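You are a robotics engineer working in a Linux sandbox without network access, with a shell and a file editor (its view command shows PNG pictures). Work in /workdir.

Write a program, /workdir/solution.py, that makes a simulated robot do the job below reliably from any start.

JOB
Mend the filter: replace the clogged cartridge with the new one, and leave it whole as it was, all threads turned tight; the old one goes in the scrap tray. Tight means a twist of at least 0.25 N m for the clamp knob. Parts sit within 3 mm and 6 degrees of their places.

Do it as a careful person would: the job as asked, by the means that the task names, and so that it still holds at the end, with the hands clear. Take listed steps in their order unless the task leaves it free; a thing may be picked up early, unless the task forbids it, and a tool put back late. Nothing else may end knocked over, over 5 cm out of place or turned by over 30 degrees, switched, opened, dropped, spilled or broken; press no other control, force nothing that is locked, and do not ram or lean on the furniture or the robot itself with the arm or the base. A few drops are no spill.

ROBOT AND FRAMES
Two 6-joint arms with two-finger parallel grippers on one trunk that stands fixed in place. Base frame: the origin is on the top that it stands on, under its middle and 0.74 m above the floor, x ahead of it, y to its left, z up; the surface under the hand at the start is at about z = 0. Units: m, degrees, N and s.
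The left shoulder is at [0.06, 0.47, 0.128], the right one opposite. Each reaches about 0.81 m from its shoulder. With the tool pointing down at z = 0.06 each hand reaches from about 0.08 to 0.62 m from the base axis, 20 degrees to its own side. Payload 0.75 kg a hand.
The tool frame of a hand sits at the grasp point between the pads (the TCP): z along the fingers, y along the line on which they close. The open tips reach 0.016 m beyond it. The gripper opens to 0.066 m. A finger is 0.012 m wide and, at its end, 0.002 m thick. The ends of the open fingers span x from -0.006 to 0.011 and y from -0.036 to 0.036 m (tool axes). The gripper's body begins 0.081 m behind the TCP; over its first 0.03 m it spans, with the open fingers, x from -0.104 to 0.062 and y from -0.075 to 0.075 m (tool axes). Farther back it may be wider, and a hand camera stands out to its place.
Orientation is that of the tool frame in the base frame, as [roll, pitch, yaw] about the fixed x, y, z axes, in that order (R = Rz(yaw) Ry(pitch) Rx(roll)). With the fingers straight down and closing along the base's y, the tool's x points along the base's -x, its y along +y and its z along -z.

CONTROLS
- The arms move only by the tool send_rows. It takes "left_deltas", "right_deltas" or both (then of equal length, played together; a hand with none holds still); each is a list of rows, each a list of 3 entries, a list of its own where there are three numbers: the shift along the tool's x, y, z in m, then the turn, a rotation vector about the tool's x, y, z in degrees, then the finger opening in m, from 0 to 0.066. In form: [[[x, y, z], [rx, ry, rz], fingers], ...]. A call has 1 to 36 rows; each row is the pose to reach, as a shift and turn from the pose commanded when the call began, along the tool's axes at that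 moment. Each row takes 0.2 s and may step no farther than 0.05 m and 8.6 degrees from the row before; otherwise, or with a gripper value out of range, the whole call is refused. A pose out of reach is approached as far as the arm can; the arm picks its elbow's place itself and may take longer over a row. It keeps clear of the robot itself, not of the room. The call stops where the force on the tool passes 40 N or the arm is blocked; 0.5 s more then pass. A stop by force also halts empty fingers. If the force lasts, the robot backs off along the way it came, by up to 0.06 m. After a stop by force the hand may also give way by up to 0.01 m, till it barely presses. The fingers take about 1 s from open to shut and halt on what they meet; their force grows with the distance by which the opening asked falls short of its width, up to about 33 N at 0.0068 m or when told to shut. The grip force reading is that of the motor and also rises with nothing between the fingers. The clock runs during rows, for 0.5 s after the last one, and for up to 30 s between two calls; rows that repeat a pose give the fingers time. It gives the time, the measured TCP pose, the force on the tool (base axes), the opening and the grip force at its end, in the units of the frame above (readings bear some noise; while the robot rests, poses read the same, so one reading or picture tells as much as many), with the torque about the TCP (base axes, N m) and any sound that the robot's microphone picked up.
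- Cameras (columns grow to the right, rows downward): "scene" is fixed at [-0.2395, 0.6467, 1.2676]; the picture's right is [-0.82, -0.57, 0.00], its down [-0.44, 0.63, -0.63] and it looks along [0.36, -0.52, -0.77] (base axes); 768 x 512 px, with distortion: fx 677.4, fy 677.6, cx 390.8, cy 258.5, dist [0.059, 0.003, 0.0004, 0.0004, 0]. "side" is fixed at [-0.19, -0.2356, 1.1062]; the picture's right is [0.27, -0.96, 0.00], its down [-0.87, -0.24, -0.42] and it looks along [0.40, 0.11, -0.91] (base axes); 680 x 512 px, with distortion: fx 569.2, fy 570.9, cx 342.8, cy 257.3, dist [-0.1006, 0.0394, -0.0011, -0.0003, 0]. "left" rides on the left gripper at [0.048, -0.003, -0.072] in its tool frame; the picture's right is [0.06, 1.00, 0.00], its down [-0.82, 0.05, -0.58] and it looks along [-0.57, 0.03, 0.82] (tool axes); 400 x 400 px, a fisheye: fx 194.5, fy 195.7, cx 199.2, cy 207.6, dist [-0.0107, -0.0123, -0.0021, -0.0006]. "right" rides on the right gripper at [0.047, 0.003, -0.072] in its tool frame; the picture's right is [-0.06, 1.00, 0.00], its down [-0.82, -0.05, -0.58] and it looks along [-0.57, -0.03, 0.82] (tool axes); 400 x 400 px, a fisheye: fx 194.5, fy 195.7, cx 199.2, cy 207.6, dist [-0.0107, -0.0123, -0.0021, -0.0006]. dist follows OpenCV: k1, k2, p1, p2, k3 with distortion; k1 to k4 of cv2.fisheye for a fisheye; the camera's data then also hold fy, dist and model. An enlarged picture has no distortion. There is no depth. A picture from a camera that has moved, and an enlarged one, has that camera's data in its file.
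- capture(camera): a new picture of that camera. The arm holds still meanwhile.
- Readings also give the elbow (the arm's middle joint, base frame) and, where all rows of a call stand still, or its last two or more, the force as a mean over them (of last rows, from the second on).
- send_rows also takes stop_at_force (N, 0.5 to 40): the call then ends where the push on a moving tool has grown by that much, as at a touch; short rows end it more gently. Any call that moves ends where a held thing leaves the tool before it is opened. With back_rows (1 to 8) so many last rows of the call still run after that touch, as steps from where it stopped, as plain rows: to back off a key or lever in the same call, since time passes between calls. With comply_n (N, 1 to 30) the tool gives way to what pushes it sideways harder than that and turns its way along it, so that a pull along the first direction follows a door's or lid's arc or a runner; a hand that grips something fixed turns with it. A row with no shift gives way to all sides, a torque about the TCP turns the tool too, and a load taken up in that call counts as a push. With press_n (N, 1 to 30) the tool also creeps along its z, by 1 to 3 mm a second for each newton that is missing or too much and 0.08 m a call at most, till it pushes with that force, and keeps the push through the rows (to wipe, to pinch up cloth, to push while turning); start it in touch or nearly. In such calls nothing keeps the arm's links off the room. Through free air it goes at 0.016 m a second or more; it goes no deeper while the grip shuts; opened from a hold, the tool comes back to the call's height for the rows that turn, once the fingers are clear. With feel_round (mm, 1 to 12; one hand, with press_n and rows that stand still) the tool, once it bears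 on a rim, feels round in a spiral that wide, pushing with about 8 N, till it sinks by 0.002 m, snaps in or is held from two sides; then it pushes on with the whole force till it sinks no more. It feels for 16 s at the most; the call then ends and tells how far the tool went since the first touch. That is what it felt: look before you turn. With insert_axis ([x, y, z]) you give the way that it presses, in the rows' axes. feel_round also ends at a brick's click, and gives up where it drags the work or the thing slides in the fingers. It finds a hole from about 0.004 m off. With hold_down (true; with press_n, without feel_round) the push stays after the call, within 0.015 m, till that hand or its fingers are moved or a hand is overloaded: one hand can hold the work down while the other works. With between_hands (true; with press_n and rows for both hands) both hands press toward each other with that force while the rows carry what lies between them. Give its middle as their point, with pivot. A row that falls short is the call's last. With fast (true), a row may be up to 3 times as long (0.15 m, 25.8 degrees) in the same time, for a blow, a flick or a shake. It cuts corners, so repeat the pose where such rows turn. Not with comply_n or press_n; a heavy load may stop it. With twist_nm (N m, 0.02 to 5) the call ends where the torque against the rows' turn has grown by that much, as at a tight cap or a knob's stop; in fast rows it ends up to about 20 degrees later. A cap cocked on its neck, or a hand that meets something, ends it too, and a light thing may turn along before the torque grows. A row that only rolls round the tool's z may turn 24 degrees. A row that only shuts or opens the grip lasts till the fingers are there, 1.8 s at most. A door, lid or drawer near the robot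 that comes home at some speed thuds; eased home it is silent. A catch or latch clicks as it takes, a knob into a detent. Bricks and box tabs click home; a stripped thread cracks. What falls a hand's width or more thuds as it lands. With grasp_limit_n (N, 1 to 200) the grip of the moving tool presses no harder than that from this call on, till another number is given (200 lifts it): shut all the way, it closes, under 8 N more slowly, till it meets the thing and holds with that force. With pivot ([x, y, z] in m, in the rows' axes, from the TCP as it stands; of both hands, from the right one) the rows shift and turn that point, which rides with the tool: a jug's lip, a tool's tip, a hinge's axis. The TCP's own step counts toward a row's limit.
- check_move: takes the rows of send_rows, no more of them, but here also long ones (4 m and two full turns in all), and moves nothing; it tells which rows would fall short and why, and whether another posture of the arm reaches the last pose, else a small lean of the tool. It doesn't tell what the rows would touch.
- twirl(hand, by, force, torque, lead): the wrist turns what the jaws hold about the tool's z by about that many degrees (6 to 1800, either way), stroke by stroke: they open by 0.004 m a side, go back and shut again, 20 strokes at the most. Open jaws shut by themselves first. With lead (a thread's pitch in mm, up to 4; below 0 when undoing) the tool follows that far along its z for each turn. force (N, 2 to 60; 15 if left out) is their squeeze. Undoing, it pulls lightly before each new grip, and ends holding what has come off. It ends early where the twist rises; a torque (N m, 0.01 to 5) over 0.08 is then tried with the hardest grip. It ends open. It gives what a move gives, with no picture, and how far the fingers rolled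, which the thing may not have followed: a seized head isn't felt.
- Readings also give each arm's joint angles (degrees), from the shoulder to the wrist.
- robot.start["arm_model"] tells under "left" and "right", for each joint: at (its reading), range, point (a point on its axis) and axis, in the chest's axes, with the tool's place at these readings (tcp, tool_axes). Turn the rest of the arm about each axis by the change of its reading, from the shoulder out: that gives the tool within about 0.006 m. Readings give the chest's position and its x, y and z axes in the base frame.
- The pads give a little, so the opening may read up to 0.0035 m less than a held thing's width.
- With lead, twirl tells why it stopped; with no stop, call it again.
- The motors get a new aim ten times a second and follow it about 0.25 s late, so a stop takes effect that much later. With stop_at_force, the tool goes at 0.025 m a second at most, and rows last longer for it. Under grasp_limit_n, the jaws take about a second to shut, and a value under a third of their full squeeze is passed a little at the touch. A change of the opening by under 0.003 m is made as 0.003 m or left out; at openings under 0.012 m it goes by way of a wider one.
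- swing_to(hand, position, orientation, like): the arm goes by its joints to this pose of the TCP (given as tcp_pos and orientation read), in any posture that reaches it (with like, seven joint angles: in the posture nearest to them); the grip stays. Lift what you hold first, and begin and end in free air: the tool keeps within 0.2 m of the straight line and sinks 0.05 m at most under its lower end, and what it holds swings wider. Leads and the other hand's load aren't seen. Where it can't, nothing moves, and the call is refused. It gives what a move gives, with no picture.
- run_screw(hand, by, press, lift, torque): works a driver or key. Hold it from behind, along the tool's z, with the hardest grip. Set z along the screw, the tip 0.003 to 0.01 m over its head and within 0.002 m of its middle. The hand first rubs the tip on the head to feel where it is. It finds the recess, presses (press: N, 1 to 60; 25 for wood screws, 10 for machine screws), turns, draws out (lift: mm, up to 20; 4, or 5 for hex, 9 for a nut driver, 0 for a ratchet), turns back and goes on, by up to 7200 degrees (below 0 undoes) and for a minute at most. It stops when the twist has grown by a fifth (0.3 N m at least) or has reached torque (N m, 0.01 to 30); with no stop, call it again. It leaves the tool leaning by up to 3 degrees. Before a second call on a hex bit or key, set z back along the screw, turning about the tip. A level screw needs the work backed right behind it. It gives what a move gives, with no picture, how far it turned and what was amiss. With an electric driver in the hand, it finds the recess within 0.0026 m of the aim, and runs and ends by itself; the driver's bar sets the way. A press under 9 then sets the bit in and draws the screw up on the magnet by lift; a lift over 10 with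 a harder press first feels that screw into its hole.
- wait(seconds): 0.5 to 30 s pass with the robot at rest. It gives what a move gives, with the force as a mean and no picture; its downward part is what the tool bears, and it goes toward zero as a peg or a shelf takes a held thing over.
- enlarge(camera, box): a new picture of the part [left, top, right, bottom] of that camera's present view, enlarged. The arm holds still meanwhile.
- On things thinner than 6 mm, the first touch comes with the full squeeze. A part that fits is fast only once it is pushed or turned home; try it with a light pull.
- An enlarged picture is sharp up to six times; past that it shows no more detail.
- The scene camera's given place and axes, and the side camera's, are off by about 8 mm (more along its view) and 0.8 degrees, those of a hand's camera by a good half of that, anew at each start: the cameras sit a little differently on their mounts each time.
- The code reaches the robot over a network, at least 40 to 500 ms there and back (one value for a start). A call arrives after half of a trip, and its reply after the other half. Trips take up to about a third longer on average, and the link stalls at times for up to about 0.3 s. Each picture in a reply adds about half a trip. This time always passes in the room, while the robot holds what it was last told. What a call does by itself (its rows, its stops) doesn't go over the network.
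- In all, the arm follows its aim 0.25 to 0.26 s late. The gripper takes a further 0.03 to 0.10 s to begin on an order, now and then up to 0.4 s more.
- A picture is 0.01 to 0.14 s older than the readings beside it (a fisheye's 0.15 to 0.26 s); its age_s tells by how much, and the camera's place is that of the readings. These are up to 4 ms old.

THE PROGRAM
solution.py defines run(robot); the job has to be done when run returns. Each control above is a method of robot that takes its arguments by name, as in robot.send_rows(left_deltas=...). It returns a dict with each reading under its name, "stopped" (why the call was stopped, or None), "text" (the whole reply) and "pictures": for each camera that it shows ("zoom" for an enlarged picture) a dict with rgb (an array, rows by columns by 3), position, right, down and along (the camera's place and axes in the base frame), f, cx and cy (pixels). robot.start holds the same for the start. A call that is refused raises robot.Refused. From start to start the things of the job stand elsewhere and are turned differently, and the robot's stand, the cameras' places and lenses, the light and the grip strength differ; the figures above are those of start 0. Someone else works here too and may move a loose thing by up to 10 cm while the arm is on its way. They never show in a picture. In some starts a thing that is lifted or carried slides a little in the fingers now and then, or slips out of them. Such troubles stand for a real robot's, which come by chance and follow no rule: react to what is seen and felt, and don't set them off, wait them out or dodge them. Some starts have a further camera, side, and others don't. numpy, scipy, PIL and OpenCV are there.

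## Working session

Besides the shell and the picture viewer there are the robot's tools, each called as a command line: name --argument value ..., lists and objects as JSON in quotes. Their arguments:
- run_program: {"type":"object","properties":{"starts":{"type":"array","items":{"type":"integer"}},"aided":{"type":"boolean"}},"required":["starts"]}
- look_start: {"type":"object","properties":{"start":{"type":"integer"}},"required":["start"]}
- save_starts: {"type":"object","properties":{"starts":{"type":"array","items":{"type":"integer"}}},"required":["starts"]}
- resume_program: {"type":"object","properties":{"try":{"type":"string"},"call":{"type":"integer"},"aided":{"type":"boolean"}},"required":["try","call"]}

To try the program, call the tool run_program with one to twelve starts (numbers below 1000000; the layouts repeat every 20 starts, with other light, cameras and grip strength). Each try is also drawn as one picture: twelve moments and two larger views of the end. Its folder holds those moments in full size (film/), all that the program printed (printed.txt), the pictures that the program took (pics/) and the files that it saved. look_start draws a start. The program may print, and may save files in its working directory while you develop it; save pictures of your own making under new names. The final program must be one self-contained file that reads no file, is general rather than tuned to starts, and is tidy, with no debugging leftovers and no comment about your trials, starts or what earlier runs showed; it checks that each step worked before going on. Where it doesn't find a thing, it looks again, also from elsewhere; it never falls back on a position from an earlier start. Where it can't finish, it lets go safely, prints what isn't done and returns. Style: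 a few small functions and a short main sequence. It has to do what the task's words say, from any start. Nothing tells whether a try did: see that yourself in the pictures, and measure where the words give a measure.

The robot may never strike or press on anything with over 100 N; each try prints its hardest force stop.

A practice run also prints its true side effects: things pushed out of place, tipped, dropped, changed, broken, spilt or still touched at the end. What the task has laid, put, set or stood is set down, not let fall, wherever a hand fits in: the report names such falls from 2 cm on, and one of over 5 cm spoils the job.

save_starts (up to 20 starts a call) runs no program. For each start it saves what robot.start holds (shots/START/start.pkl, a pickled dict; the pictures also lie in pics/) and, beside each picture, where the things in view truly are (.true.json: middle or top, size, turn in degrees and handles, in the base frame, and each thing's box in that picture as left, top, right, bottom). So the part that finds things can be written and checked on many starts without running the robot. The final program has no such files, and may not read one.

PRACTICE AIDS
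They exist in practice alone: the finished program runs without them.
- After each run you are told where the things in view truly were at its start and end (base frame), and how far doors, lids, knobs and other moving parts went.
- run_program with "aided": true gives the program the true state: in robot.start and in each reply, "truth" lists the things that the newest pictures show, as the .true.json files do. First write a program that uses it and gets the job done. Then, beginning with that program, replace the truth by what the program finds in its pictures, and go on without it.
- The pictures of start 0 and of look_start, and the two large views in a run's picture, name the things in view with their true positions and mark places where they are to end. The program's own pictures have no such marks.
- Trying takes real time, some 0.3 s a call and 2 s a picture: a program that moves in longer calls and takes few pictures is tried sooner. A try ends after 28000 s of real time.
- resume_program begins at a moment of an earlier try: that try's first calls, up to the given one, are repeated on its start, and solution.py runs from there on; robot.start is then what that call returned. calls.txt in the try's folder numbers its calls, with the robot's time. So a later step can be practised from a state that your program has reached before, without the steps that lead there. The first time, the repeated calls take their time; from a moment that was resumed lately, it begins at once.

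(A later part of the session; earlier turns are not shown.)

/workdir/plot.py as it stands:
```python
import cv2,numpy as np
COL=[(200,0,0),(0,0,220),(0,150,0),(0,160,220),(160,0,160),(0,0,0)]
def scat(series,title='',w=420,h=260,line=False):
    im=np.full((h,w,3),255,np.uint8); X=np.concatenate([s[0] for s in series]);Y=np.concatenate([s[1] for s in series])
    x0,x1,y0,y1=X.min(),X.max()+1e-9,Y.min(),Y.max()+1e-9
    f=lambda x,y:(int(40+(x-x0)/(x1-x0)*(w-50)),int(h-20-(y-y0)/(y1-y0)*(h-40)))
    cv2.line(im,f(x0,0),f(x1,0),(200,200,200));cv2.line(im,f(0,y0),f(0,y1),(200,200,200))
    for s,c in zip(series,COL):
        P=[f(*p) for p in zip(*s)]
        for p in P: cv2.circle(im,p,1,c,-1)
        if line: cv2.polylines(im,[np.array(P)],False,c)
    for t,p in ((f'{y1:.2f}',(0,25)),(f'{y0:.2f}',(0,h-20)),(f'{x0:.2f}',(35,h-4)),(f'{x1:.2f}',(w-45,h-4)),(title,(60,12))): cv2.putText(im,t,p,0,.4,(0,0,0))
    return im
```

```bash
cd /workdir; tail -n +11 runs/011*/trace.txt | grep -v -e above -e low -e "'stopped': None" | tr -s ' ' | cut -c1-170
```

```text
71 stroke [0.2429 0.1062 0.1597] [-0.1 0.1] j6 137.0 [-1.1 4.1 -0.7] -0.08 0.0358 32.9 None None None
78 clamp kno down [0.2008 0.2696 0.0182] [-0. -0.1] j6 2.0 [-0.4 1.1 4.8] -0.08 0.0358 32.9 [0.197, 0.264, 0.01] 1 47.0
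92 filter bo grip [0.244 0.1044 0.1305] [-0.4 0.1] j6 2.0 [-0.5 0.5 0.9] 0.08 0.0571 33.2 [0.235, 0.1, 0.083] 0 -90.0
98 filter bo up [0.244 0.1049 0.2708] [ 0.1 -0.1] j6 3.0 [-5.3 9.4 -7.4] -0.01 0.0571 32.9 [0.234, 0.1, 0.223] 1 -90.0
104 filter bo down [-0.0931 0.2163 0.1025] [-0.1 -0.1] j6 2.0 [-1.3 1.4 8.8] -0.08 0.0569 33.1 [-0.098, 0.218, 0.052] 0 -148.0
116 spacer ri grip [0.2439 0.1043 0.1255] [0.2 0. ] j6 2.0 [-0.2 -2.8 2.5] 0.1 0.0248 32.3 [0.235, 0.1, 0.115] 0 -90.0
119 spacer ri up [0.2449 0.1045 0.1839] [-0.1 -0.1] j6 3.0 [ 0.7 0. -5.5] -0.12 0.0248 32.5 [0.235, 0.1, 0.173] 0 -90.0
124 send_rows STOPPED stopped in row 4 (left hand): the force on the tool passed its limit at 40 N (the readings are from after the stop); the commanded pose is now the m
125 spacer ri down [0.1275 0.2217 0.0438] [ 0.7 -3. ] j6 2.0 [0.2 1.7 0.8] -0.09 0.0243 33.1 [0.122, 0.218, 0.037] 0 -90.0
137 strainer grip [0.2436 0.1051 0.1003] [-0.3 0.2] j6 3.0 [-0.3 -0.6 1.4] 0.05 0.0378 33.1 [0.103, 0.213, 0.014] 0 -90.0
142 strainer up [0.2439 0.1049 0.1927] [0.1 0. ] j6 2.0 [-1.3 -0.1 -5.5] 0.13 0.0378 33.2 [0.103, 0.213, 0.014] 0 -90.0
144 send_rows STOPPED stopped in row 4 (left hand): the held thing left the tool; the commanded pose is now the measured one
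148 strainer down [0.0452 0.2194 0.0198] [0.1 0.6] j6 2.0 [ 0.5 -0.3 4. ] -0.06 0.0 25.5 [0.103, 0.213, 0.014] 0 -90.0
163 clogged c grip [0.2441 0.1046 0.0976] [0.2 0. ] j6 2.0 [ 0.8 -3.1 6.2] 0.02 0.0369 32.8 [0.236, 0.099, 0.066] 0 43.0
169 clogged c up [0.2445 0.1051 0.2387] [ 0.2 -0.3] j6 2.0 [-3.6 8.8 -6.2] 0.06 0.0369 32.7 [0.235, 0.099, 0.207] 0 44.0
172 send_rows STOPPED stopped in row 7 (left hand): the held thing left the tool; the commanded pose is now the measured one
175 clogged c down [0.3312 0.2 0.0651] [-0.3 0.3] j6 3.0 [-1. -0.8 2.9] -0.09 0.0 24.2 [0.287, 0.254, 0.02] 90 31.0
188 new cartr grip [0.1472 0.0819 0.0677] [-0.1 0.2] j6 3.0 [-0.8 2.2 3.4] 0.01 0.0367 32.8 [0.139, 0.077, 0.036] 0 120.0
195 new cartr up [0.1474 0.0817 0.2387] [-0. -0.2] j6 3.0 [ 0. 5.8 -5.8] -0.09 0.0367 33.3 [0.138, 0.076, 0.207] 0 119.0
205 new cartr over [0.2445 0.1039 0.2195] [0.1 0.2] j6 3.0 [0.7 0.1 2.2] -0.05 0.0367 32.7 [0.236, 0.097, 0.189] 0 133.0
 0.218 [ 0.7 -0.8 0.9] [ 4.1 -8.9 6. ]
 0.212 [ 0.4 -0. 6.7] [ 3.2 -6.5 9.2]
209 new cartr in [0.2446 0.1046 0.2167] [ 0.7 -0.8] j6 2.0 [ 3.2 -6.5 9.2] 0.0 0.0367 32.9 [0.236, 0.097, 0.186] 1 133.0
222 strainer grip [0.0438 0.2186 0.0241] [-0.1 0. ] j6 2.0 [-1.4 -1.8 1.9] 0.06 0.0 23.9 [0.107, 0.214, 0.014] 0 -91.0
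229 strainer up [0.0448 0.2178 0.1915] [-0.2 -0.1] j6 2.0 [-0.1 0.3 -4.1] 0.07 0.0 23.6 [0.107, 0.214, 0.014] 0 -91.0
244 strainer over [0.2448 0.1043 0.1745] [0.1 0.1] j6 3.0 [ 4.1 -6.6 0.4] -0.03 0.0 24.0 [0.107, 0.214, 0.014] 0 -91.0
 0.173 [-0.1 -0.2 0.6] [ 5.2 -9.7 2.1]
 0.167 [-0.2 -0.4 0.7] [ 0.5 -1.2 5.2]
 0.161 [-0.3 -0.4 6.7] [ 0.8 0.4 15.2]
249 strainer in [0.244 0.1042 0.1657] [ 0.4 -0.5] j6 2.0 [ 0.8 0.4 15.2] -0.16 0.0 24.1 [0.107, 0.214, 0.014] 0 -91.0
259 send_rows STOPPED stopped in row 4 (left hand): the force on the tool passed its limit at 63 N (the readings are from after the stop); the commanded pose is now the m
260 send_rows STOPPED stopped in row 1 (left hand): the force on the tool passed its limit at 54 N (the readings are from after the stop); the commanded pose is now the m
261 send_rows STOPPED stopped in row 1 (left hand): the force on the tool passed its limit at 66 N (the readings are from after the stop); the commanded pose is now the m
262 send_rows STOPPED stopped in row 1 (left hand): the force on the tool passed its limit at 62 N (the readings are from after the stop); the commanded pose is now the m
263 send_rows STOPPED stopped in row 1 (left hand): the force on the tool passed its limit at 54 N (the readings are from after the stop); the commanded pose is now the m
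264 send_rows STOPPED stopped in row 1 (left hand): the force on the tool passed its limit at 53 N (the readings are from after the stop); the commanded pose is now the m
265 send_rows STOPPED stopped in row 1 (left hand): the force on the tool passed its limit at 52 N (the readings are from after the stop); the commanded pose is now the m
266 send_rows STOPPED stopped in row 1 (left hand): the force on the tool passed its limit at 54 N (the readings are from after the stop); the commanded pose is now the m
267 send_rows STOPPED stopped in row 1 (left hand): the force on the tool passed its limit at 62 N (the readings are from after the stop); the commanded pose is now the m
268 send_rows STOPPED stopped in row 1 (left hand): the force on the tool passed its limit at 49 N (the readings are from after the stop); the commanded pose is now the m
269 send_rows STOPPED stopped in row 1 (left hand): the force on the tool passed its limit at 56 N (the readings are from after the stop); the commanded pose is now the m
270 send_rows STOPPED stopped in row 1 (left hand): the force on the tool passed its limit at 63 N (the readings are from after the stop); the commanded pose is now the m
271 send_rows STOPPED stopped in row 1 (left hand): the force on the tool passed its limit at 61 N (the readings are from after the stop); the commanded pose is now the m
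273 spacer ri grip [0.1249 0.2231 0.0438] [-0.1 -2.7] j6 2.0 [0. 2. 0.8] -0.06 0.02 33.5 [0.123, 0.208, 0.037] 0 -101.0
279 spacer ri up [0.1252 0.2332 0.1853] [-0. 0.] j6 2.0 [-1.6 0.7 -4.2] 0.11 0.02 33.5 [0.122, 0.218, 0.178] 3 -101.0
282 spacer ri over [0.2444 0.1048 0.1714] [-0.1 0.3] j6 2.0 [ 3.2 -7.4 2.4] -0.05 0.02 32.6 [0.241, 0.088, 0.165] 3 -90.0
 0.166 [-0.5 0.2 -0.7] [ 2.7 -6.9 2.4]
 0.16 [ 0.2 -0. 1. ] [-1.5 0.9 6.6]
 0.154 [ 0.1 -0.1 7. ] [ 0.5 -0.3 17.5]
287 spacer ri in [0.2443 0.1046 0.162 ] [ 0.1 -0.5] j6 2.0 [ 0.5 -0.3 17.5] -0.04 0.0074 32.7 [0.276, -0.026, 0.01] 0 54.0
299 filter bo grip [-0.091 0.2188 0.1014] [ 0.1 -0.1] j6 3.0 [-0.7 -2.1 6.2] -0.04 0.0567 33.5 [-0.097, 0.217, 0.052] 0 -148.0
306 filter bo up [-0.0914 0.2181 0.2694] [-0. -0.] j6 2.0 [ 3.8 5.9 -6.3] -0.03 0.0567 32.6 [-0.099, 0.216, 0.22] 0 -148.0
321 filter bo over [0.244 0.1053 0.2539] [-0.1 -0.1] j6 3.0 [ 3.8 -7. 1.6] 0.04 0.0567 33.2 [0.235, 0.097, 0.207] 0 -90.0
 0.25 [ 0.2 -0.6 0.1] [ 3.6 -8.1 3.7]
 0.244 [ 0.2 -0.2 -0.7] [ 6.3 -10.8 4. ]
 0.238 [-0.2 -0.6 -0.1] [ 6. -10.1 3.5]
 0.218 [-0.2 -0.9 -0.1] [ 5. -9.5 2.6]
 0.198 [-0.8 -0.6 1.3] [ 0.5 -2.3 2.6]
 0.178 [-0.6 -1.2 1.9] [ 0.6 -1.5 3. ]
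 0.158 [ 1.3 -0.2 1.9] [ 0. -0.3 3.6]
 0.152 [ 0.9 -0.6 3.2] [ 1.7 -0.4 5.1]
 0.146 [ 1.2 -1.3 9.1] [ 2.6 -2. 14. ]
332 filter bo in [0.2455 0.1033 0.1531] [ 0.6 -1. ] j6 3.0 [ 2.6 -2. 14. ] 0.03 0.0567 32.9 [0.238, 0.095, 0.106] 1 -90.0
345 clamp kno grip [0.1999 0.2698 0.0209] [ 0. -0.] j6 2.0 [-0.8 -1. 3.2] -0.03 0.0356 32.9 [0.196, 0.263, 0.01] 0 48.0
352 clamp kno up [0.1999 0.2704 0.1851] [-0.1 0.1] j6 2.0 [-0.3 1.7 -5.9] -0.1 0.0356 33.1 [0.195, 0.263, 0.174] 0 49.0
355 send_rows STOPPED stopped in row 1 (left hand): the force on the tool passed its limit at 41 N (the readings are from after the stop); the commanded pose is now the m
367 clamp kno over [0.2432 0.1074 0.1737] [-0.5 0.1] j6 2.0 [ 2. 3. 17.9] -0.01 0.0356 33.1 [0.232, 0.106, 0.169] 26 40.0
 0.166 [-0.3 0.8 6.5] [ 0.6 7.1 24.5]
370 clamp kno in [0.2431 0.1072 0.1735] [-0.3 -0.3] j6 3.0 [ 0.6 7.1 24.5] -0.11 0.0356 33.0 [0.232, 0.106, 0.169] 26 40.0
381 clamp kno screw [0.249 0.1127 0.1641] [0.8 0.2] j6 -131.0 [-2.5 8.5 1.8] 0.08 0.0 20.2 [-3.438, 3.241, -0.73] 0 179.0
390 clamp kno screw [0.2334 0.1173 0.1605] [-1.6 2.7] j6 -131.0 [-10.7 22.2 12.2] 0.28 0.0 25.4 [-3.438, 3.241, -0.73] 0 179.0
391 send_rows STOPPED stopped in row 1 (left hand): the force on the tool passed its limit at 43 N (the readings are from after the stop); the commanded pose is now the m
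394 send_rows STOPPED stopped in row 1 (left hand): the held thing left the tool; the commanded pose is now the measured one
400 clamp kno screw [0.2364 0.0983 0.1596] [-0.5 -1.5] j6 -131.0 [-1.2 -2.1 1.9] 0.06 0.0 25.8 [-3.438, 3.241, -0.73] 0 179.0
410 send_rows STOPPED stopped in row 12 (left hand): the held thing left the tool; the commanded pose is now the measured one
411 clamp kno screw [0.2277 0.0988 0.1577] [-1.7 -0.6] j6 -84.0 [-0.1 0.8 0.4] 0.04 0.0 25.5 [-3.438, 3.241, -0.73] 0 179.0
```

```bash
cd /workdir && ls && cat src/a_core.py
```

```text
base.py
cal.py
cal2.py
cal7.pkl
cal7b.pkl
dump.py
fing.py
fing2.py
fr.py
fr2.py
fr_all.pkl
kin.py
mont.py
off.py
pics
plot.py
runs
sfm.py
shots
showlog.py
solution.py
src
st.py
start0
t1.py
v
import cv2
import numpy as np
from scipy import ndimage
from scipy.optimize import least_squares
from scipy.spatial.transform import Rotation

UP = np.array([0.0, 0.0, 1.0])
OPEN = 0.066


class Failed(Exception):
    """A step could not be done."""


def unit(v):
    return v / np.linalg.norm(v, axis=-1, keepdims=True)


def turn(vector):
    return Rotation.from_rotvec(vector).as_matrix()


def turn_between(a, b):
    return Rotation.from_matrix(b @ a.T).as_rotvec()


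def at(point, z):
    return np.array([point[0], point[1], z])


def downward(heading):
    return turn(heading * UP) @ np.diag([-1.0, 1.0, -1.0])


class View:
    """An undistorted picture with the place and axes of its camera."""

    def __init__(self, picture, origin=None, axes=None):
        self.rgb = np.asarray(picture["rgb"], np.float32)
        self.f, self.centre = picture["f"], np.array([picture["cx"], picture["cy"]]) - 0.5
        self.origin, self.axes = camera_pose(picture) if origin is None else (origin, axes)
        self.hidden = np.zeros(self.rgb.shape[:2], np.uint8)

    def pixels(self, points):
        local = (points - self.origin) @ self.axes
        return self.centre + self.f * local[..., :2] / np.maximum(local[..., 2:], 1e-3)

    def rays(self, pixels):
        xy = (pixels - self.centre) / self.f
        return unit(np.concatenate([xy, np.ones_like(xy[..., :1])], -1)) @ self.axes.T

    def colours(self, pixels):
        return cv2.remap(self.rgb, pixels.astype(np.float32), None, cv2.INTER_LINEAR, borderMode=cv2.BORDER_REPLICATE)

    def hide(self, solid):
        hull = cv2.convexHull(np.clip(self.pixels(solid), -9000, 9000).astype(np.int32))
        cv2.fillConvexPoly(self.hidden, hull, 1)
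        cv2.polylines(self.hidden, [hull], True, 1, int(self.f / 60) + 2)

    def shows(self, pixels):
        inside = np.clip(pixels, 1, np.array(self.hidden.shape[::-1]) - 2)
        return np.all(inside == pixels, -1) & (self.hidden[inside[..., 1].astype(int), inside[..., 0].astype(int)] == 0)


def camera_pose(picture):
    axes = np.array([picture["right"], picture["down"], picture["along"]]).T
    return np.array(picture["position"]), Rotation.from_matrix(axes).as_matrix()


def enlarge(robot, camera, local):
    """An enlarged picture that covers the points, given in the camera's axes."""
    lens = robot.start["pictures"][camera]
    off = np.hypot(local[:, 0], local[:, 1]) + 1e-9
    angle = np.arctan2(off, local[:, 2])
    reach = angle if lens.get("model") == "fisheye" else np.tan(np.minimum(angle, 1.2))
    pixels = local[:, :2] * (lens["f"] * reach / off)[:, None] + [lens["cx"], lens["cy"]]
    size = np.array(np.shape(lens["rgb"])[1::-1])
    low = np.clip(pixels.min(0), 0, size - 24)
    high = np.clip(pixels.max(0), low + 24, size)
    return robot.enlarge(camera=camera, box=[int(v) for v in (*low, *high)])["pictures"]["zoom"]


def ball(centre, radius):
    corners = np.mgrid[-1:2, -1:2, -1:2].reshape(3, -1).T
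    return centre + radius * unit(corners[corners.any(1)])


JOINTS = [0, 1, 3, 4, 5, 6]
SAG = np.radians([0, -0.5, -0.9, 0, 0.1, 0])
FRICTION = np.radians([0.3, 0.5, 0.55, 0.05, 0.05, 0.3])


FINGER = 0.001 * np.array([[-21.3, 5.4, -40], [-1.4, 0, 16], [8.5, 0, 16], [8.5, 1.45, 16.2], [20.2, 25.4, -40], [-21.3, 25.4, -40]])


def fingers(width):
    finger = FINGER + [0, width / 2, 0]
    return finger, finger * [1, -1, 1]


class Arm:
    def __init__(self, robot, side):
        self.robot, self.side, self.opening = robot, side, OPEN
        model, chest = robot.start["arm_model"][side], np.array(robot.start["chest position"])
        self.home = np.radians(model["at"])[JOINTS]
        self.limits = np.radians(model["range"])[JOINTS]
        self.pivots = np.array(model["point"])[JOINTS] + chest
        self.hinges = unit(np.array(model["axis"])[JOINTS])
        self.home_pose = np.array(model["tcp"]) + chest, Rotation.from_matrix(np.array(model["tool_axes"]).T).as_matrix()
        origin, axes = camera_pose(robot.start["pictures"][side])
        self.mount = (origin - self.home_pose[0]) @ self.home_pose[1], self.home_pose[1].T @ axes
        self.error = np.zeros(12)
        self.q, self.aim = self.home, self.home + SAG
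        self.read(robot.start)

    def chain(self, q):
        R, t, hinges, pivots = np.eye(3), np.zeros(3), [], []
        for hinge, pivot, step in zip(self.hinges, self.pivots, turn(self.hinges * (q - self.home)[:, None])):
            hinges.append(R @ hinge)
            pivots.append(R @ pivot + t)
            R, t = R @ step, t + R @ (pivot - step @ pivot)
        p = R @ self.home_pose[0] + t
        return p, R @ self.home_pose[1], np.hstack([np.cross(hinges, p - pivots), hinges]).T

    def solve(self, p, R, q):
        for _ in range(40):
            now, axes, jacobian = self.chain(q)
            miss = np.r_[p - now, turn_between(axes, R)]
            if np.abs(miss).max() < 1e-6:
                return q
            step = np.linalg.solve(jacobian.T @ jacobian + 1e-6 * np.eye(6), jacobian.T @ miss)
            q = q + step * min(1, 0.4 / np.abs(step).max())
        raise Failed(f"the {self.side} hand cannot reach {np.round(p, 3)}")

    def joints(self, p, R, near=None):
        return self.solve(p, R, (self.q if near is None else near) + self.error[:6]) - self.error[:6]

    def pose(self):
        return self.chain(self.q + self.error[:6])[:2]

    def camera(self, q, error):
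        p, R, _ = self.chain(q + error[:6])
        return p + R @ (self.mount[0] + error[6:9]), R @ turn(error[9:12]) @ self.mount[1]

    def heading(self, point):
        return np.arctan2(point[1] - self.pivots[1][1], point[0] - self.pivots[1][0])

    def read(self, reply):
        get = lambda name: reply[f"{self.side}_{name}"]
        R = Rotation.from_euler("xyz", get("orientation"), degrees=True).as_matrix()
        self.q = self.solve(np.array(get("tcp_pos")), R, np.radians(get("joint angles"))[JOINTS])
        self.force, self.moment = np.array(get("ft_force")), np.array(get("moment"))
        self.width, self.stopped, self.reply = get("gripper_width"), reply["stopped"], reply

    def send(self, aims, free=True, **options):
        p0, R0, _ = self.chain(self.aim)
        rows = []
        for aim in aims:
            p, R, _ = self.chain(aim)
            rows.append([((p - p0) @ R0).tolist(), np.degrees(turn_between(R0, R) @ R0).tolist(), self.opening])
        before = self.q
        self.read(self.robot.send_rows(**{f"{self.side}_deltas": rows}, **options))
        self.aim = aims[-1]
        if self.stopped:
            self.aim = self.q + SAG
        elif free:
            moved = self.q - before
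            lead = np.clip(self.aim - self.q - SAG, -1.5 * FRICTION, 1.5 * FRICTION)
            self.aim = self.q + SAG + np.where(np.abs(moved) > 0.003, (lead + FRICTION * np.sign(moved)) / 2, lead)

    def move(self, p, R=None, speed=0.15, free=True, **options):
        p0, R0 = self.pose()
        spin = turn_between(R0, R0 if R is None else R)
        count = int(np.ceil(max(np.linalg.norm(p - p0) / (0.2 * speed), np.linalg.norm(spin) / 0.115, 1)))
        q, lead, aims = self.q, self.aim - self.q - SAG, []
        for share in np.arange(1, count + 1) / count:
            q, last = self.joints(p0 + share * (p - p0), turn(share * spin) @ R0, q), q
            lead = lead + np.minimum(np.abs(q - last) / 0.002, 0.8) * (FRICTION * np.sign(q - last) - lead)
            aims.append(q + SAG + lead)
        aims.append(aims[-1])
        while aims:
            self.send(aims[:36], free and len(aims) <= 36, **options)
            aims = [] if self.stopped else aims[36:]

    def settle(self, p, R, tip=np.zeros(3), within=0.0005):
        goal = p + R @ tip
        for _ in range(12):
            now, axes, jacobian = self.chain(self.q + self.error[:6])
            miss = goal - now - axes @ tip
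            step = self.joints(p, R) - self.q
            coarse = np.abs(step) > np.radians([0.25, 0.3, 0.3, 0, 0, 1.5])
            coarse[3:5] = False
            if not coarse.any() and np.hypot(*miss[:2]) < within:
                return True
            levers = jacobian[:3] + np.cross(jacobian[3:].T, axes @ tip).T
            step = step * coarse
            step[3:5] = 0.75 * np.linalg.solve(levers[:2, 3:5], (miss - levers @ step)[:2])
            slack = np.maximum(FRICTION - np.sign(step) * (self.aim - self.q - SAG), 0) * np.sign(step)
            self.send([self.aim + step + np.minimum(np.abs(step) / 0.002, 0.7) * slack])
        return False

    def look(self, points):
        origin, axes = self.camera(self.q, self.error)
        view = View(enlarge(self.robot, self.side, (points - origin) @ axes), origin, axes)
        p, R = self.pose()
        for finger in fingers(self.width):
            view.hide(p + finger @ R.T)
        return view
```

```bash
cd /workdir && cat src/b_vision.py src/c_calib.py src/dev.py
```

```text
def ramp(value, low, high):
    return np.clip((value - low) / (high - low), 0, 1)


def blueness(rgb):
    return ramp((rgb[..., 2] - rgb[..., 0]) / (rgb[..., 2] + rgb[..., 0] + 20), 0.1, 0.22)


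def across(axis):
    u = unit(np.cross(axis, [1.0, 0, 0] if abs(axis[0]) < 0.8 else [0, 1.0, 0]))
    return np.array([u, np.cross(axis, u)])


def grid(half, step):
    count = int(half / step)
    return np.mgrid[-count:count + 1, -count:count + 1].transpose(1, 2, 0) * step


def spread(image, kernel):
    return cv2.filter2D(image.astype(np.float32), -1, kernel.astype(np.float32), borderType=cv2.BORDER_CONSTANT)


def spot_face(view, part, guess, axis, search):
    """The best match for the part's holed end face in the plane through guess, and its score."""
    step = max(0.0005, search / 150, 0.8 * np.linalg.norm(guess - view.origin) / view.f)
    points = guess + grid(search + part.radius, step) @ across(axis)
    pixels = view.pixels(points)
    flat = cv2.GaussianBlur(view.colours(pixels), None, 0.8)
    gu, gv = np.gradient(np.log(flat + 15), axis=(0, 1))
    tensor = np.array([(gu * gu).sum(-1), 2 * (gu * gv).sum(-1), (gv * gv).sum(-1)])
    tensor *= view.shows(pixels) / (tensor[0] + tensor[2] + 0.03 ** 2)
    tint = part.tint(flat) * view.shows(pixels)
    u, v = grid(1.15 * part.radius + 3 * step, step).transpose(2, 0, 1)
    r = np.hypot(u, v) + 1e-9

    def rim(radius):
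        band = np.exp(-0.5 * ((r - radius) / step) ** 2)
        shapes = (1.5 * u * u - 0.5 * r * r, 1.5 * u * v, 1.5 * v * v - 0.5 * r * r)
        return np.maximum(sum(spread(t, band * s / r ** 2 / band.sum()) for t, s in zip(tensor, shapes)), 0)

    face = (r > 1.3 * part.bore) & (r < 0.85 * part.radius)
    inner = rim(part.bore) * spread(tint * (1 - 0.7 * (tensor[0] + tensor[2])), face / face.sum())
    inner *= np.linalg.norm(points - guess, axis=-1) <= search
    scales = np.array([0.92, 0.96, 1.0, 1.04, 1.08])
    scores = np.array([inner * rim(scale * part.radius) for scale in scales])
    k, i, j = np.unravel_index(scores.argmax(), scores.shape)
    return view.origin + (points[i, j] - view.origin) / scales[k], float(scores[k, i, j]) ** 0.5


def outline(part, eye):
    """Points and tangents of the part's edges that face the eye, in the part's own axes."""
    points, tangents, ids = [], [], []
    for k, (depth, radius, sector) in enumerate(part.circles):
        angles = np.arctan2(eye[1], eye[0]) + np.radians(np.arange(-sector, sector, 5) + 2.5)
        c, s = np.cos(angles), np.sin(angles)
        points.append(np.c_[radius * c, radius * s, 0 * c - depth])
        tangents.append(np.c_[-s, c, 0 * c])
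        ids += [k] * len(c)
    return np.vstack(points), np.vstack(tangents), np.array(ids)


def edge_offsets(view, pixels, normals, reach):
    """How far along each normal the nearest clear edge lies, in pixels, and whether there is one."""
    steps = np.arange(-int(2 * reach) - 4, int(2 * reach) + 5) * 0.5
    line = pixels[:, None] + steps[:, None] * normals[:, None]
    beside = normals[:, None, ::-1] * [1, -1]
    profile = np.mean([view.colours(line + k * beside) for k in (-1.5, 0, 1.5)], 0)
    slope = np.linalg.norm(ndimage.gaussian_filter1d(profile, 2, 1, order=1), axis=-1)
    slope /= profile.mean((1, 2))[:, None] + 30
    before, middle, after = slope[:, :-2], slope[:, 1:-1], slope[:, 2:]
    peaks = (middle > before) & (middle >= after) & (middle > 0.005)
    merit = peaks * np.sqrt(np.minimum(middle, 0.04)) * np.exp(-(steps[1:-1] / reach) ** 2)
    k = np.arange(len(pixels)), merit.argmax(1)
    shift = 0.25 * (before[k] - after[k]) / np.minimum(before[k] - 2 * middle[k] + after[k], -1e-9)
    return steps[1:-1][k[1]] + shift * peaks[k], peaks[k] & view.shows(pixels)


def fit_outline(view, part, top, axis, lean=0.0):
    """Refine a part's top and axis on its edges; lean is how far the axis may be off. Also gives the share found."""
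    frame = np.vstack([across(axis), axis])
    points, tangents, ids = outline(part, frame @ (view.origin - top))
    points, tangents = points @ frame, tangents @ frame
    millimetre = 0.001 * view.f / ((top - view.origin) @ view.axes[:, 2])
    placed = lambda x, p: top + x[:3] * 0.001 + p @ turn(lean * x[3:] @ frame[:2]).T
    x = np.zeros(5)
    for reach in np.maximum(np.array([2.0, 1.2, 0.7, 0.5]) * millimetre, 1.5):
        pixels = view.pixels(placed(x, points))
        normals = unit(view.pixels(placed(x, points + 1e-4 * tangents)) - pixels)[:, ::-1] * [-1, 1]
        offsets, found = edge_offsets(view, pixels, normals, reach)
        misses = lambda x: ((view.pixels(placed(x, points)) - pixels) * normals).sum(1) - offsets
        x = least_squares(lambda x: np.r_[misses(x)[found] / (0.25 * reach), 0.05 * x[:3], x[3:]], x, loss="cauchy").x
    agree = found & (np.abs(misses(x)) < max(0.35 * millimetre, 0.8))
    fit_outline.last = (pixels + normals * offsets[:, None], view.pixels(placed(x, points)), agree, -misses(x) / millimetre, ids)
    return top + x[:3] * 0.001, turn(lean * x[3:] @ frame[:2]) @ axis, agree.sum() / max(view.shows(pixels).sum(), 60)


def find_fingers(arm, view):
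    """Where the TCP lies in the camera's axes, from the outline of the fingertips."""
    grey = view.rgb.mean(-1)
    dark = grey < (np.percentile(grey, 3) + np.percentile(grey, 60)) / 2
    distance = ndimage.distance_transform_edt(~dark) - ndimage.distance_transform_edt(dark)
    distance = ndimage.gaussian_filter(distance - 0.5 * np.sign(distance), 1)
    places = np.r_[np.linspace(0.6, 0.98, 12), np.linspace(1.1, 2.9, 20), np.linspace(3.02, 3.3, 12)]
    edge = np.vstack([np.array([np.interp(places, range(6), c) for c in finger.T]).T for finger in fingers(arm.width)])

    def misses(shift):
        local = (edge - arm.mount[0] - 0.001 * shift) @ arm.mount[1]
        pixels = view.centre + view.f * local[:, :2] / local[:, 2:]
        return ndimage.map_coordinates(distance, pixels.T[::-1], order=1, mode="nearest")

    fits = [least_squares(misses, least_squares(misses, guess, loss="soft_l1").x, loss="cauchy")
            for guess in ([0.0, 0, 0], [4.0, 4, 0], [4.0, -4, 0], [-4.0, 4, 0], [-4.0, -4, 0])]
    best = min(fits, key=lambda fit: fit.cost)
    note('fingers', best.x, np.median(np.abs(best.fun)))
    return -(arm.mount[0] + 0.001 * best.x) @ arm.mount[1]


def fit_errors(arm, tcp, sights, target):
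    spreads = np.r_[np.radians([1, 0.7, 0.7, 4, 4, 4]), [0.005] * 3, np.radians([0.4] * 3), 0.015, 0.015, 0.0003]

    def misses(x):
        error, point = (x * spreads)[:12], target + (x * spreads)[12:]
        seen = -(arm.mount[0] + error[6:9]) @ turn(error[9:]) @ arm.mount[1]
        rows = [x, (seen - tcp) / 0.0003]
        for q, local in sights:
            origin, axes = arm.camera(q, error)
            ray = unit(local)
            rows.append(np.vstack([across(ray) / 0.00025, ray / 0.001]) @ ((point - origin) @ axes - local))
        return np.concatenate(rows)

    fit = least_squares(misses, np.r_[arm.error, 0, 0, 0] / spreads)
    arm.error = (fit.x * spreads)[:12]
    return target + (fit.x * spreads)[12:], np.abs(fit.fun[18:]).max()

# ---- development wrapper
import pickle, time, traceback
LOG=[]; CALLS=[]; TAG=['']; TRUTH={}
def note(*a):
    open('trace.txt','a').write(' '.join(np.array2string(x,precision=4,suppress_small=True) if isinstance(x,np.ndarray) else str(x) for x in a)+'\n')
class Spy:
    def __init__(s,robot): s.robot=robot; s.start=robot.start; s.Refused=robot.Refused; s.n=0; s.see(robot.start)
    def see(s,r):
        for t in r.get('truth',[]): TRUTH[t['name']]=t
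    def __getattr__(s,name):
        def call(**kw):
            r=getattr(s.robot,name)(**kw); s.n+=1; s.see(r)
            CALLS.append(dict(n=s.n,name=name,tag=TAG[0],kw=kw,r={k:v for k,v in r.items() if k!='pictures'}))
            if r.get('stopped'): note(s.n,name,'STOPPED',r['stopped'])
            return r
        return call
_look=Arm.look
def look(self,points):
    v=_look(self,points)
    LOG.append(dict(tag=TAG[0],n=self.robot.n,cam=self.side,pic=dict(rgb=v.rgb.astype(np.uint8),f=v.f,cx=v.centre[0]+.5,cy=v.centre[1]+.5),origin=v.origin,axes=v.axes,q=self.q,error=self.error.copy(),pose=self.pose(),width=self.width,truth=dict(TRUTH)))
    return v
Arm.look=look
_run=run
def run(robot):
    try: _run(Spy(robot))
    except Exception: print(traceback.format_exc()[-900:])
    pickle.dump(LOG,open('log.pkl','wb')); pickle.dump(CALLS,open('calls.pkl','wb'))
    pickle.dump(robot.start,open('start.pkl','wb'))
```

```bash
cd /workdir && cat t1.py off.py showlog.py mont.py; ls runs/011_start12 runs/011_start12/*/ | head -60
```

```text
class NS:
    def __init__(s,**k): s.__dict__.update(k)
KN=NS(radius=.019,bore=.00435,tint=blueness,circles=[(0,.00435,180),(.0005,.019,180)])
def calib(A,K):
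    h=A.heading(K); sg=1 if A.side=='left' else -1
    A.move(at(K,.29),downward(h)); vs=[]
    for y in (.12,.16):
        p=at(K,.25)+[-.06,y*sg,0]; A.move(p,downward(A.heading(p))); p,R=A.pose(); TAG[0]='fing'
        vs.append(A.look(p+np.array([[0,-.046,-.005],[0,.046,-.005],[0.01,0,.025]])@R.T))
    vs[0].rgb=np.maximum(vs[0].rgb,vs[1].rgb); tcp=find_fingers(A,vs[0]); sights=[]; K0=K
    for yaw,tx,ty,d,side in [(0,0,0,.11,0),(45,0,0,.05,0),(-45,0,0,.05,0),(0,15,0,.06,0),(0,-15,0,.06,0),(0,0,15,.06,0),(0,0,-15,.06,0),(0,0,0,.04,.04),(0,0,0,.075,0),(0,0,0,.03,0)]:
        R=downward(h)@turn(np.radians([tx,ty,0]))@turn(np.radians([0,0,yaw]))
        A.move(K-R@[side,0,d],R); TAG[0]='cal'; v=A.look(ball(K,.03 if sights else .05))
        top,sc=spot_face(v,KN,K,UP,.015 if sights else .04); top,ax,sh=fit_outline(v,KN,top,UP,.05)
        sights.append((A.q,(top-v.origin)@v.axes)); K,w=fit_errors(A,tcp,sights,K0)
    note('cal',K,w,np.degrees(A.error[:6]),A.error[6:9]*1e3,np.degrees(A.error[9:]))
    return K
def rep(A,tag,name=None):
    p,R=A.pose(); t=TRUTH.get(name,{})
    note(A.robot.n,tag,p,np.degrees(R[:2,2]).round(1),'j6',np.degrees(A.q[5]).round(),A.force,A.moment[2],A.width,A.reply[A.side+'_finger_force'],t.get('centre'),t.get('tilt'),t.get('yaw'))
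def extra(r): note({k:v for k,v in r.items() if not k.startswith(('left_','right_','chest','text','truth','pict'))})
def run(robot):
    F=np.array(TRUTH['clamp knob']['centre'])*[1,1,0]
    A=Arm(robot,'left'); B=Arm(robot,'right'); K=calib(A,at(F,.154)); h=A.heading(K); R=downward(h)
    def dn(y,p): return Rotation.from_euler('ZYX',[y,-p,0],degrees=True).as_matrix()@np.diag([-1,1,-1.])
    B.move(np.array([.3,-.2,.25]),dn(90,40)); B.move(np.array([.33,-.08,.15]),dn(115,75))
    def side(tag,z=.15,r=.04): TAG[0]=tag; B.look(ball(at(F,z),r))
    top=K; A.move(at(K,.165),R); TAG[0]='tw'
    def roll(deg,dz=0,**kw):
        n=int(np.ceil(abs(deg)/20)); A.read(robot.send_rows(left_deltas=[[[0,0,-dz*i/n],[0,0,-deg*i/n],A.opening] for i in range(1,n+1)],**kw)); A.aim=np.r_[A.aim[:5],A.q[5]]
    def grip(w): A.opening=w; A.send([A.aim],free=False)
    grip(.05); roll(-135); R0=downward(h-np.radians(135))
    for k in range(9):
        A.settle(at(K,.155+k*.00094),R0,within=.001); grip(0); roll(270); rep(A,'stroke')
        if k<8: grip(.05); roll(-270)
    A.move(at(K,.19),speed=.02); roll(-135)
    spots={'clamp knob':(.20,.27),'spacer ring':(.125,.235),'strainer hood':(.045,.22),'filter bowl':(-.09,.22),'clogged cartridge':(.33,.2),'new cartridge':np.array(TRUTH['new cartridge']['centre'])+K-F}
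    P={'clamp knob':(.019,.02,.154,.015),'filter bowl':(.029,.104,.134,.018),'spacer ring':(.013,.02,.125,.015),'strainer hood':(.023,.027,.105,.018),'clogged cartridge':(.0195,.072,.102,.018),'new cartridge':(.0195,.072,.102,.018)}
    def pic(n,tag,top):
        r,H,_,_=P[n]; TAG[0]=n[:9]+' '+tag; A.look(np.vstack([ball(top,r+.005),ball(top-H*UP,r+.005)])); LOG[-1]['top']=top; LOG[-1]['name']=n; rep(A,TAG[0],n)
    def held(n,tag): p,R=A.pose(); pic(n,tag,p+R@[OFF,0,.016-P[n][3]])
    OFF=0
    def pick(n,top,up):
        R=downward(A.heading(top)); p=top-R@[OFF,0,.016-P[n][3]]; A.opening=min(OPEN,2*P[n][0]+.025)
        A.move(at(p,.2),R); A.move(at(p,p[2]+.04),R); pic(n,'above',top); A.settle(at(p,p[2]+.025),R,within=.001); A.move(p,R,speed=.04); A.settle(p,R,within=.0007); grip(0); held(n,'grip')
        while A.pose()[0][2]<up-.005 and not A.stopped: A.move(at(p,min(up,A.pose()[0][2]+.03)),R,speed=.04)
        held(n,'up')
    def put(n):
        top=at(spots[n],P[n][1]); R=downward(A.heading(top)); p=top-R@[OFF,0,.016-P[n][3]]
        A.move(at(p,A.pose()[0][2]),R); A.move(p+.01*UP,R); held(n,'low'); A.move(p-.003*UP,R,speed=.015,free=False); held(n,'down'); grip(OPEN); A.move(at(p,.2),R)
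    put('clamp knob'); OFF=.002
    for n in ('filter bowl','spacer ring','strainer hood','clogged cartridge'):
        pick(n,at(K,P[n][2]),.165+P[n][1]); side('under',.165,.035); put(n)
    A.move(at(K,.2),R); TAG[0]='base'; A.look(np.vstack([ball(at(K,.03),.04),ball(K,.01)])); side('base',.03,.04)
    for n in ('new cartridge','strainer hood','spacer ring','filter bowl','clamp knob'):
        r,H,seat,deep=P[n]
        if n=='clamp knob': OFF=0
        pick(n,at(spots[n],H),.165+H); g=np.array([OFF,0,.016-deep]); go=lambda z:at(K,z)-R@g
        A.move(go(.165+H),R); A.move(go(.152+H),R,speed=.03); A.settle(go(.152+H),R,g+[0,0,H]); held(n,'over'); side('over',.155,.03)
        z=.152+H; end=seat-.002 if n!='clamp knob' else .159
        while z>end:
            z=max(z-(.006 if z>.135+H or z<.165 and z>.145 or z<seat+.015 else .02),end); A.move(go(z),R,speed=.02,free=False); e=A.pose()[0]-go(z); note('   ',round(z,3),(e*1e3).round(1),A.force)
            if e[2]>.004: break
        held(n,'in'); side('in',.14,.035)
        if n!='clamp knob': grip(min(OPEN,2*r+.02)); A.move(go(.2),R)
    for k in range(12):
        grip(.05); roll(135-np.degrees(A.q[5])); A.settle(at(K,max(.1625-k*.00094,.155)),downward(h+np.radians(135)),within=.001); grip(0)
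        A.move(A.pose()[0]-.002*UP,free=False); roll(-270,twist_nm=.45); held(n,'screw'); extra(A.reply)
        if A.stopped: break
    grip(OPEN); A.move(at(K,.22))
import pickle,glob,sys
from mont import mont
from plot import scat
for f in sorted(glob.glob('src/[a-c]_*.py')): exec(compile(open(f).read(),f,'exec'))
np.set_printoptions(suppress=True,linewidth=200,precision=2)
class NS:
    def __init__(s,**k): s.__dict__.update(k)
def load(d):
    return pickle.load(open(d+'/log.pkl','rb')),NS(start=pickle.load(open(d+'/start.pkl','rb')))
def vw(e):
    v=View(e['pic'],e['origin'],e['axes'])
    if 'hidden' in e: v.hidden=np.unpackbits(e['hidden'])[:v.rgb[...,0].size].reshape(v.rgb.shape[:2])
    return v
def draw(v,txt='',fit=True):
    im=v.rgb[...,::-1].astype(np.uint8).copy()
    if fit:
        a,b,ok,_,_=fit_outline.last
        for p,o in zip(b,ok): cv2.circle(im,tuple(p.round().astype(int)),1,(0,255,0) if o else (0,0,255),-1)
    cv2.putText(im,txt,(2,14),0,.5,(0,0,255)); return im
import sys,pickle,glob,cv2
from mont import mont
d=sys.argv[1] if len(sys.argv)>1 else sorted(glob.glob('runs/*'))[-1]
L=pickle.load(open(d+'/log.pkl','rb'))
ims=[]
for i,e in enumerate(L):
    if len(sys.argv)>2 and not eval(sys.argv[2]): continue
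    im=e['pic']['rgb'][...,::-1].copy(); cv2.putText(im,f"{i} {e['tag']}",(2,14),0,.5,(0,0,255)); ims.append(im)
mont(ims,'v/a.png',5 if len(ims)>8 else 4)
import sys,cv2,numpy as np
def mont(files,out,cols,scale=1.0,crop=None):
    ims=[]
    for f in files:
        im=cv2.imread(f) if isinstance(f,str) else f
        if crop: im=im[crop[1]:crop[3],crop[0]:crop[2]]
        if scale!=1: im=cv2.resize(im,None,fx=scale,fy=scale,interpolation=cv2.INTER_AREA if scale<1 else cv2.INTER_CUBIC)
        im=im.copy()
        if isinstance(f,str): cv2.putText(im,f[-28:],(2,12),0,0.4,(0,255,255),1)
        ims.append(im)
    h=max(i.shape[0] for i in ims); w=max(i.shape[1] for i in ims)
    rows=(len(ims)+cols-1)//cols
    M=np.zeros((rows*h,cols*w,3),np.uint8)
    for k,i in enumerate(ims): M[k//cols*h:k//cols*h+i.shape[0],k%cols*w:k%cols*w+i.shape[1]]=i
    cv2.imwrite(out,M)
if __name__=='__main__':
    mont(sys.argv[4:],sys.argv[1],int(sys.argv[2]),float(sys.argv[3]))
runs/011_start12:
calls.pkl
calls.txt
film
film.png
log.pkl
pics
printed.txt
solution.py
start.pkl
trace.txt

runs/011_start12/film/:
00_0s.png
01_25s.png
02_53s.png
03_79s.png
04_105s.png
05_138s.png
06_181s.png
07_227s.png
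08_283s.png
09_350s.png
10_456s.png
11_539s.png

runs/011_start12/pics/:
000_left.json
000_left.png
000_right.json
000_right.png
000_scene.json
000_scene.png
000_side.json
000_side.png
003_zoom.json
003_zoom.png
006_zoom.json
006_zoom.png
008_zoom.json
008_zoom.png
011_zoom.json
011_zoom.png
013_zoom.json
013_zoom.png
016_zoom.json
016_zoom.png
018_zoom.json
018_zoom.png
020_zoom.json
020_zoom.png
023_zoom.json
023_zoom.png
025_zoom.json
025_zoom.png
027_zoom.json
027_zoom.png
030_zoom.json
030_zoom.png
096_zoom.json
```

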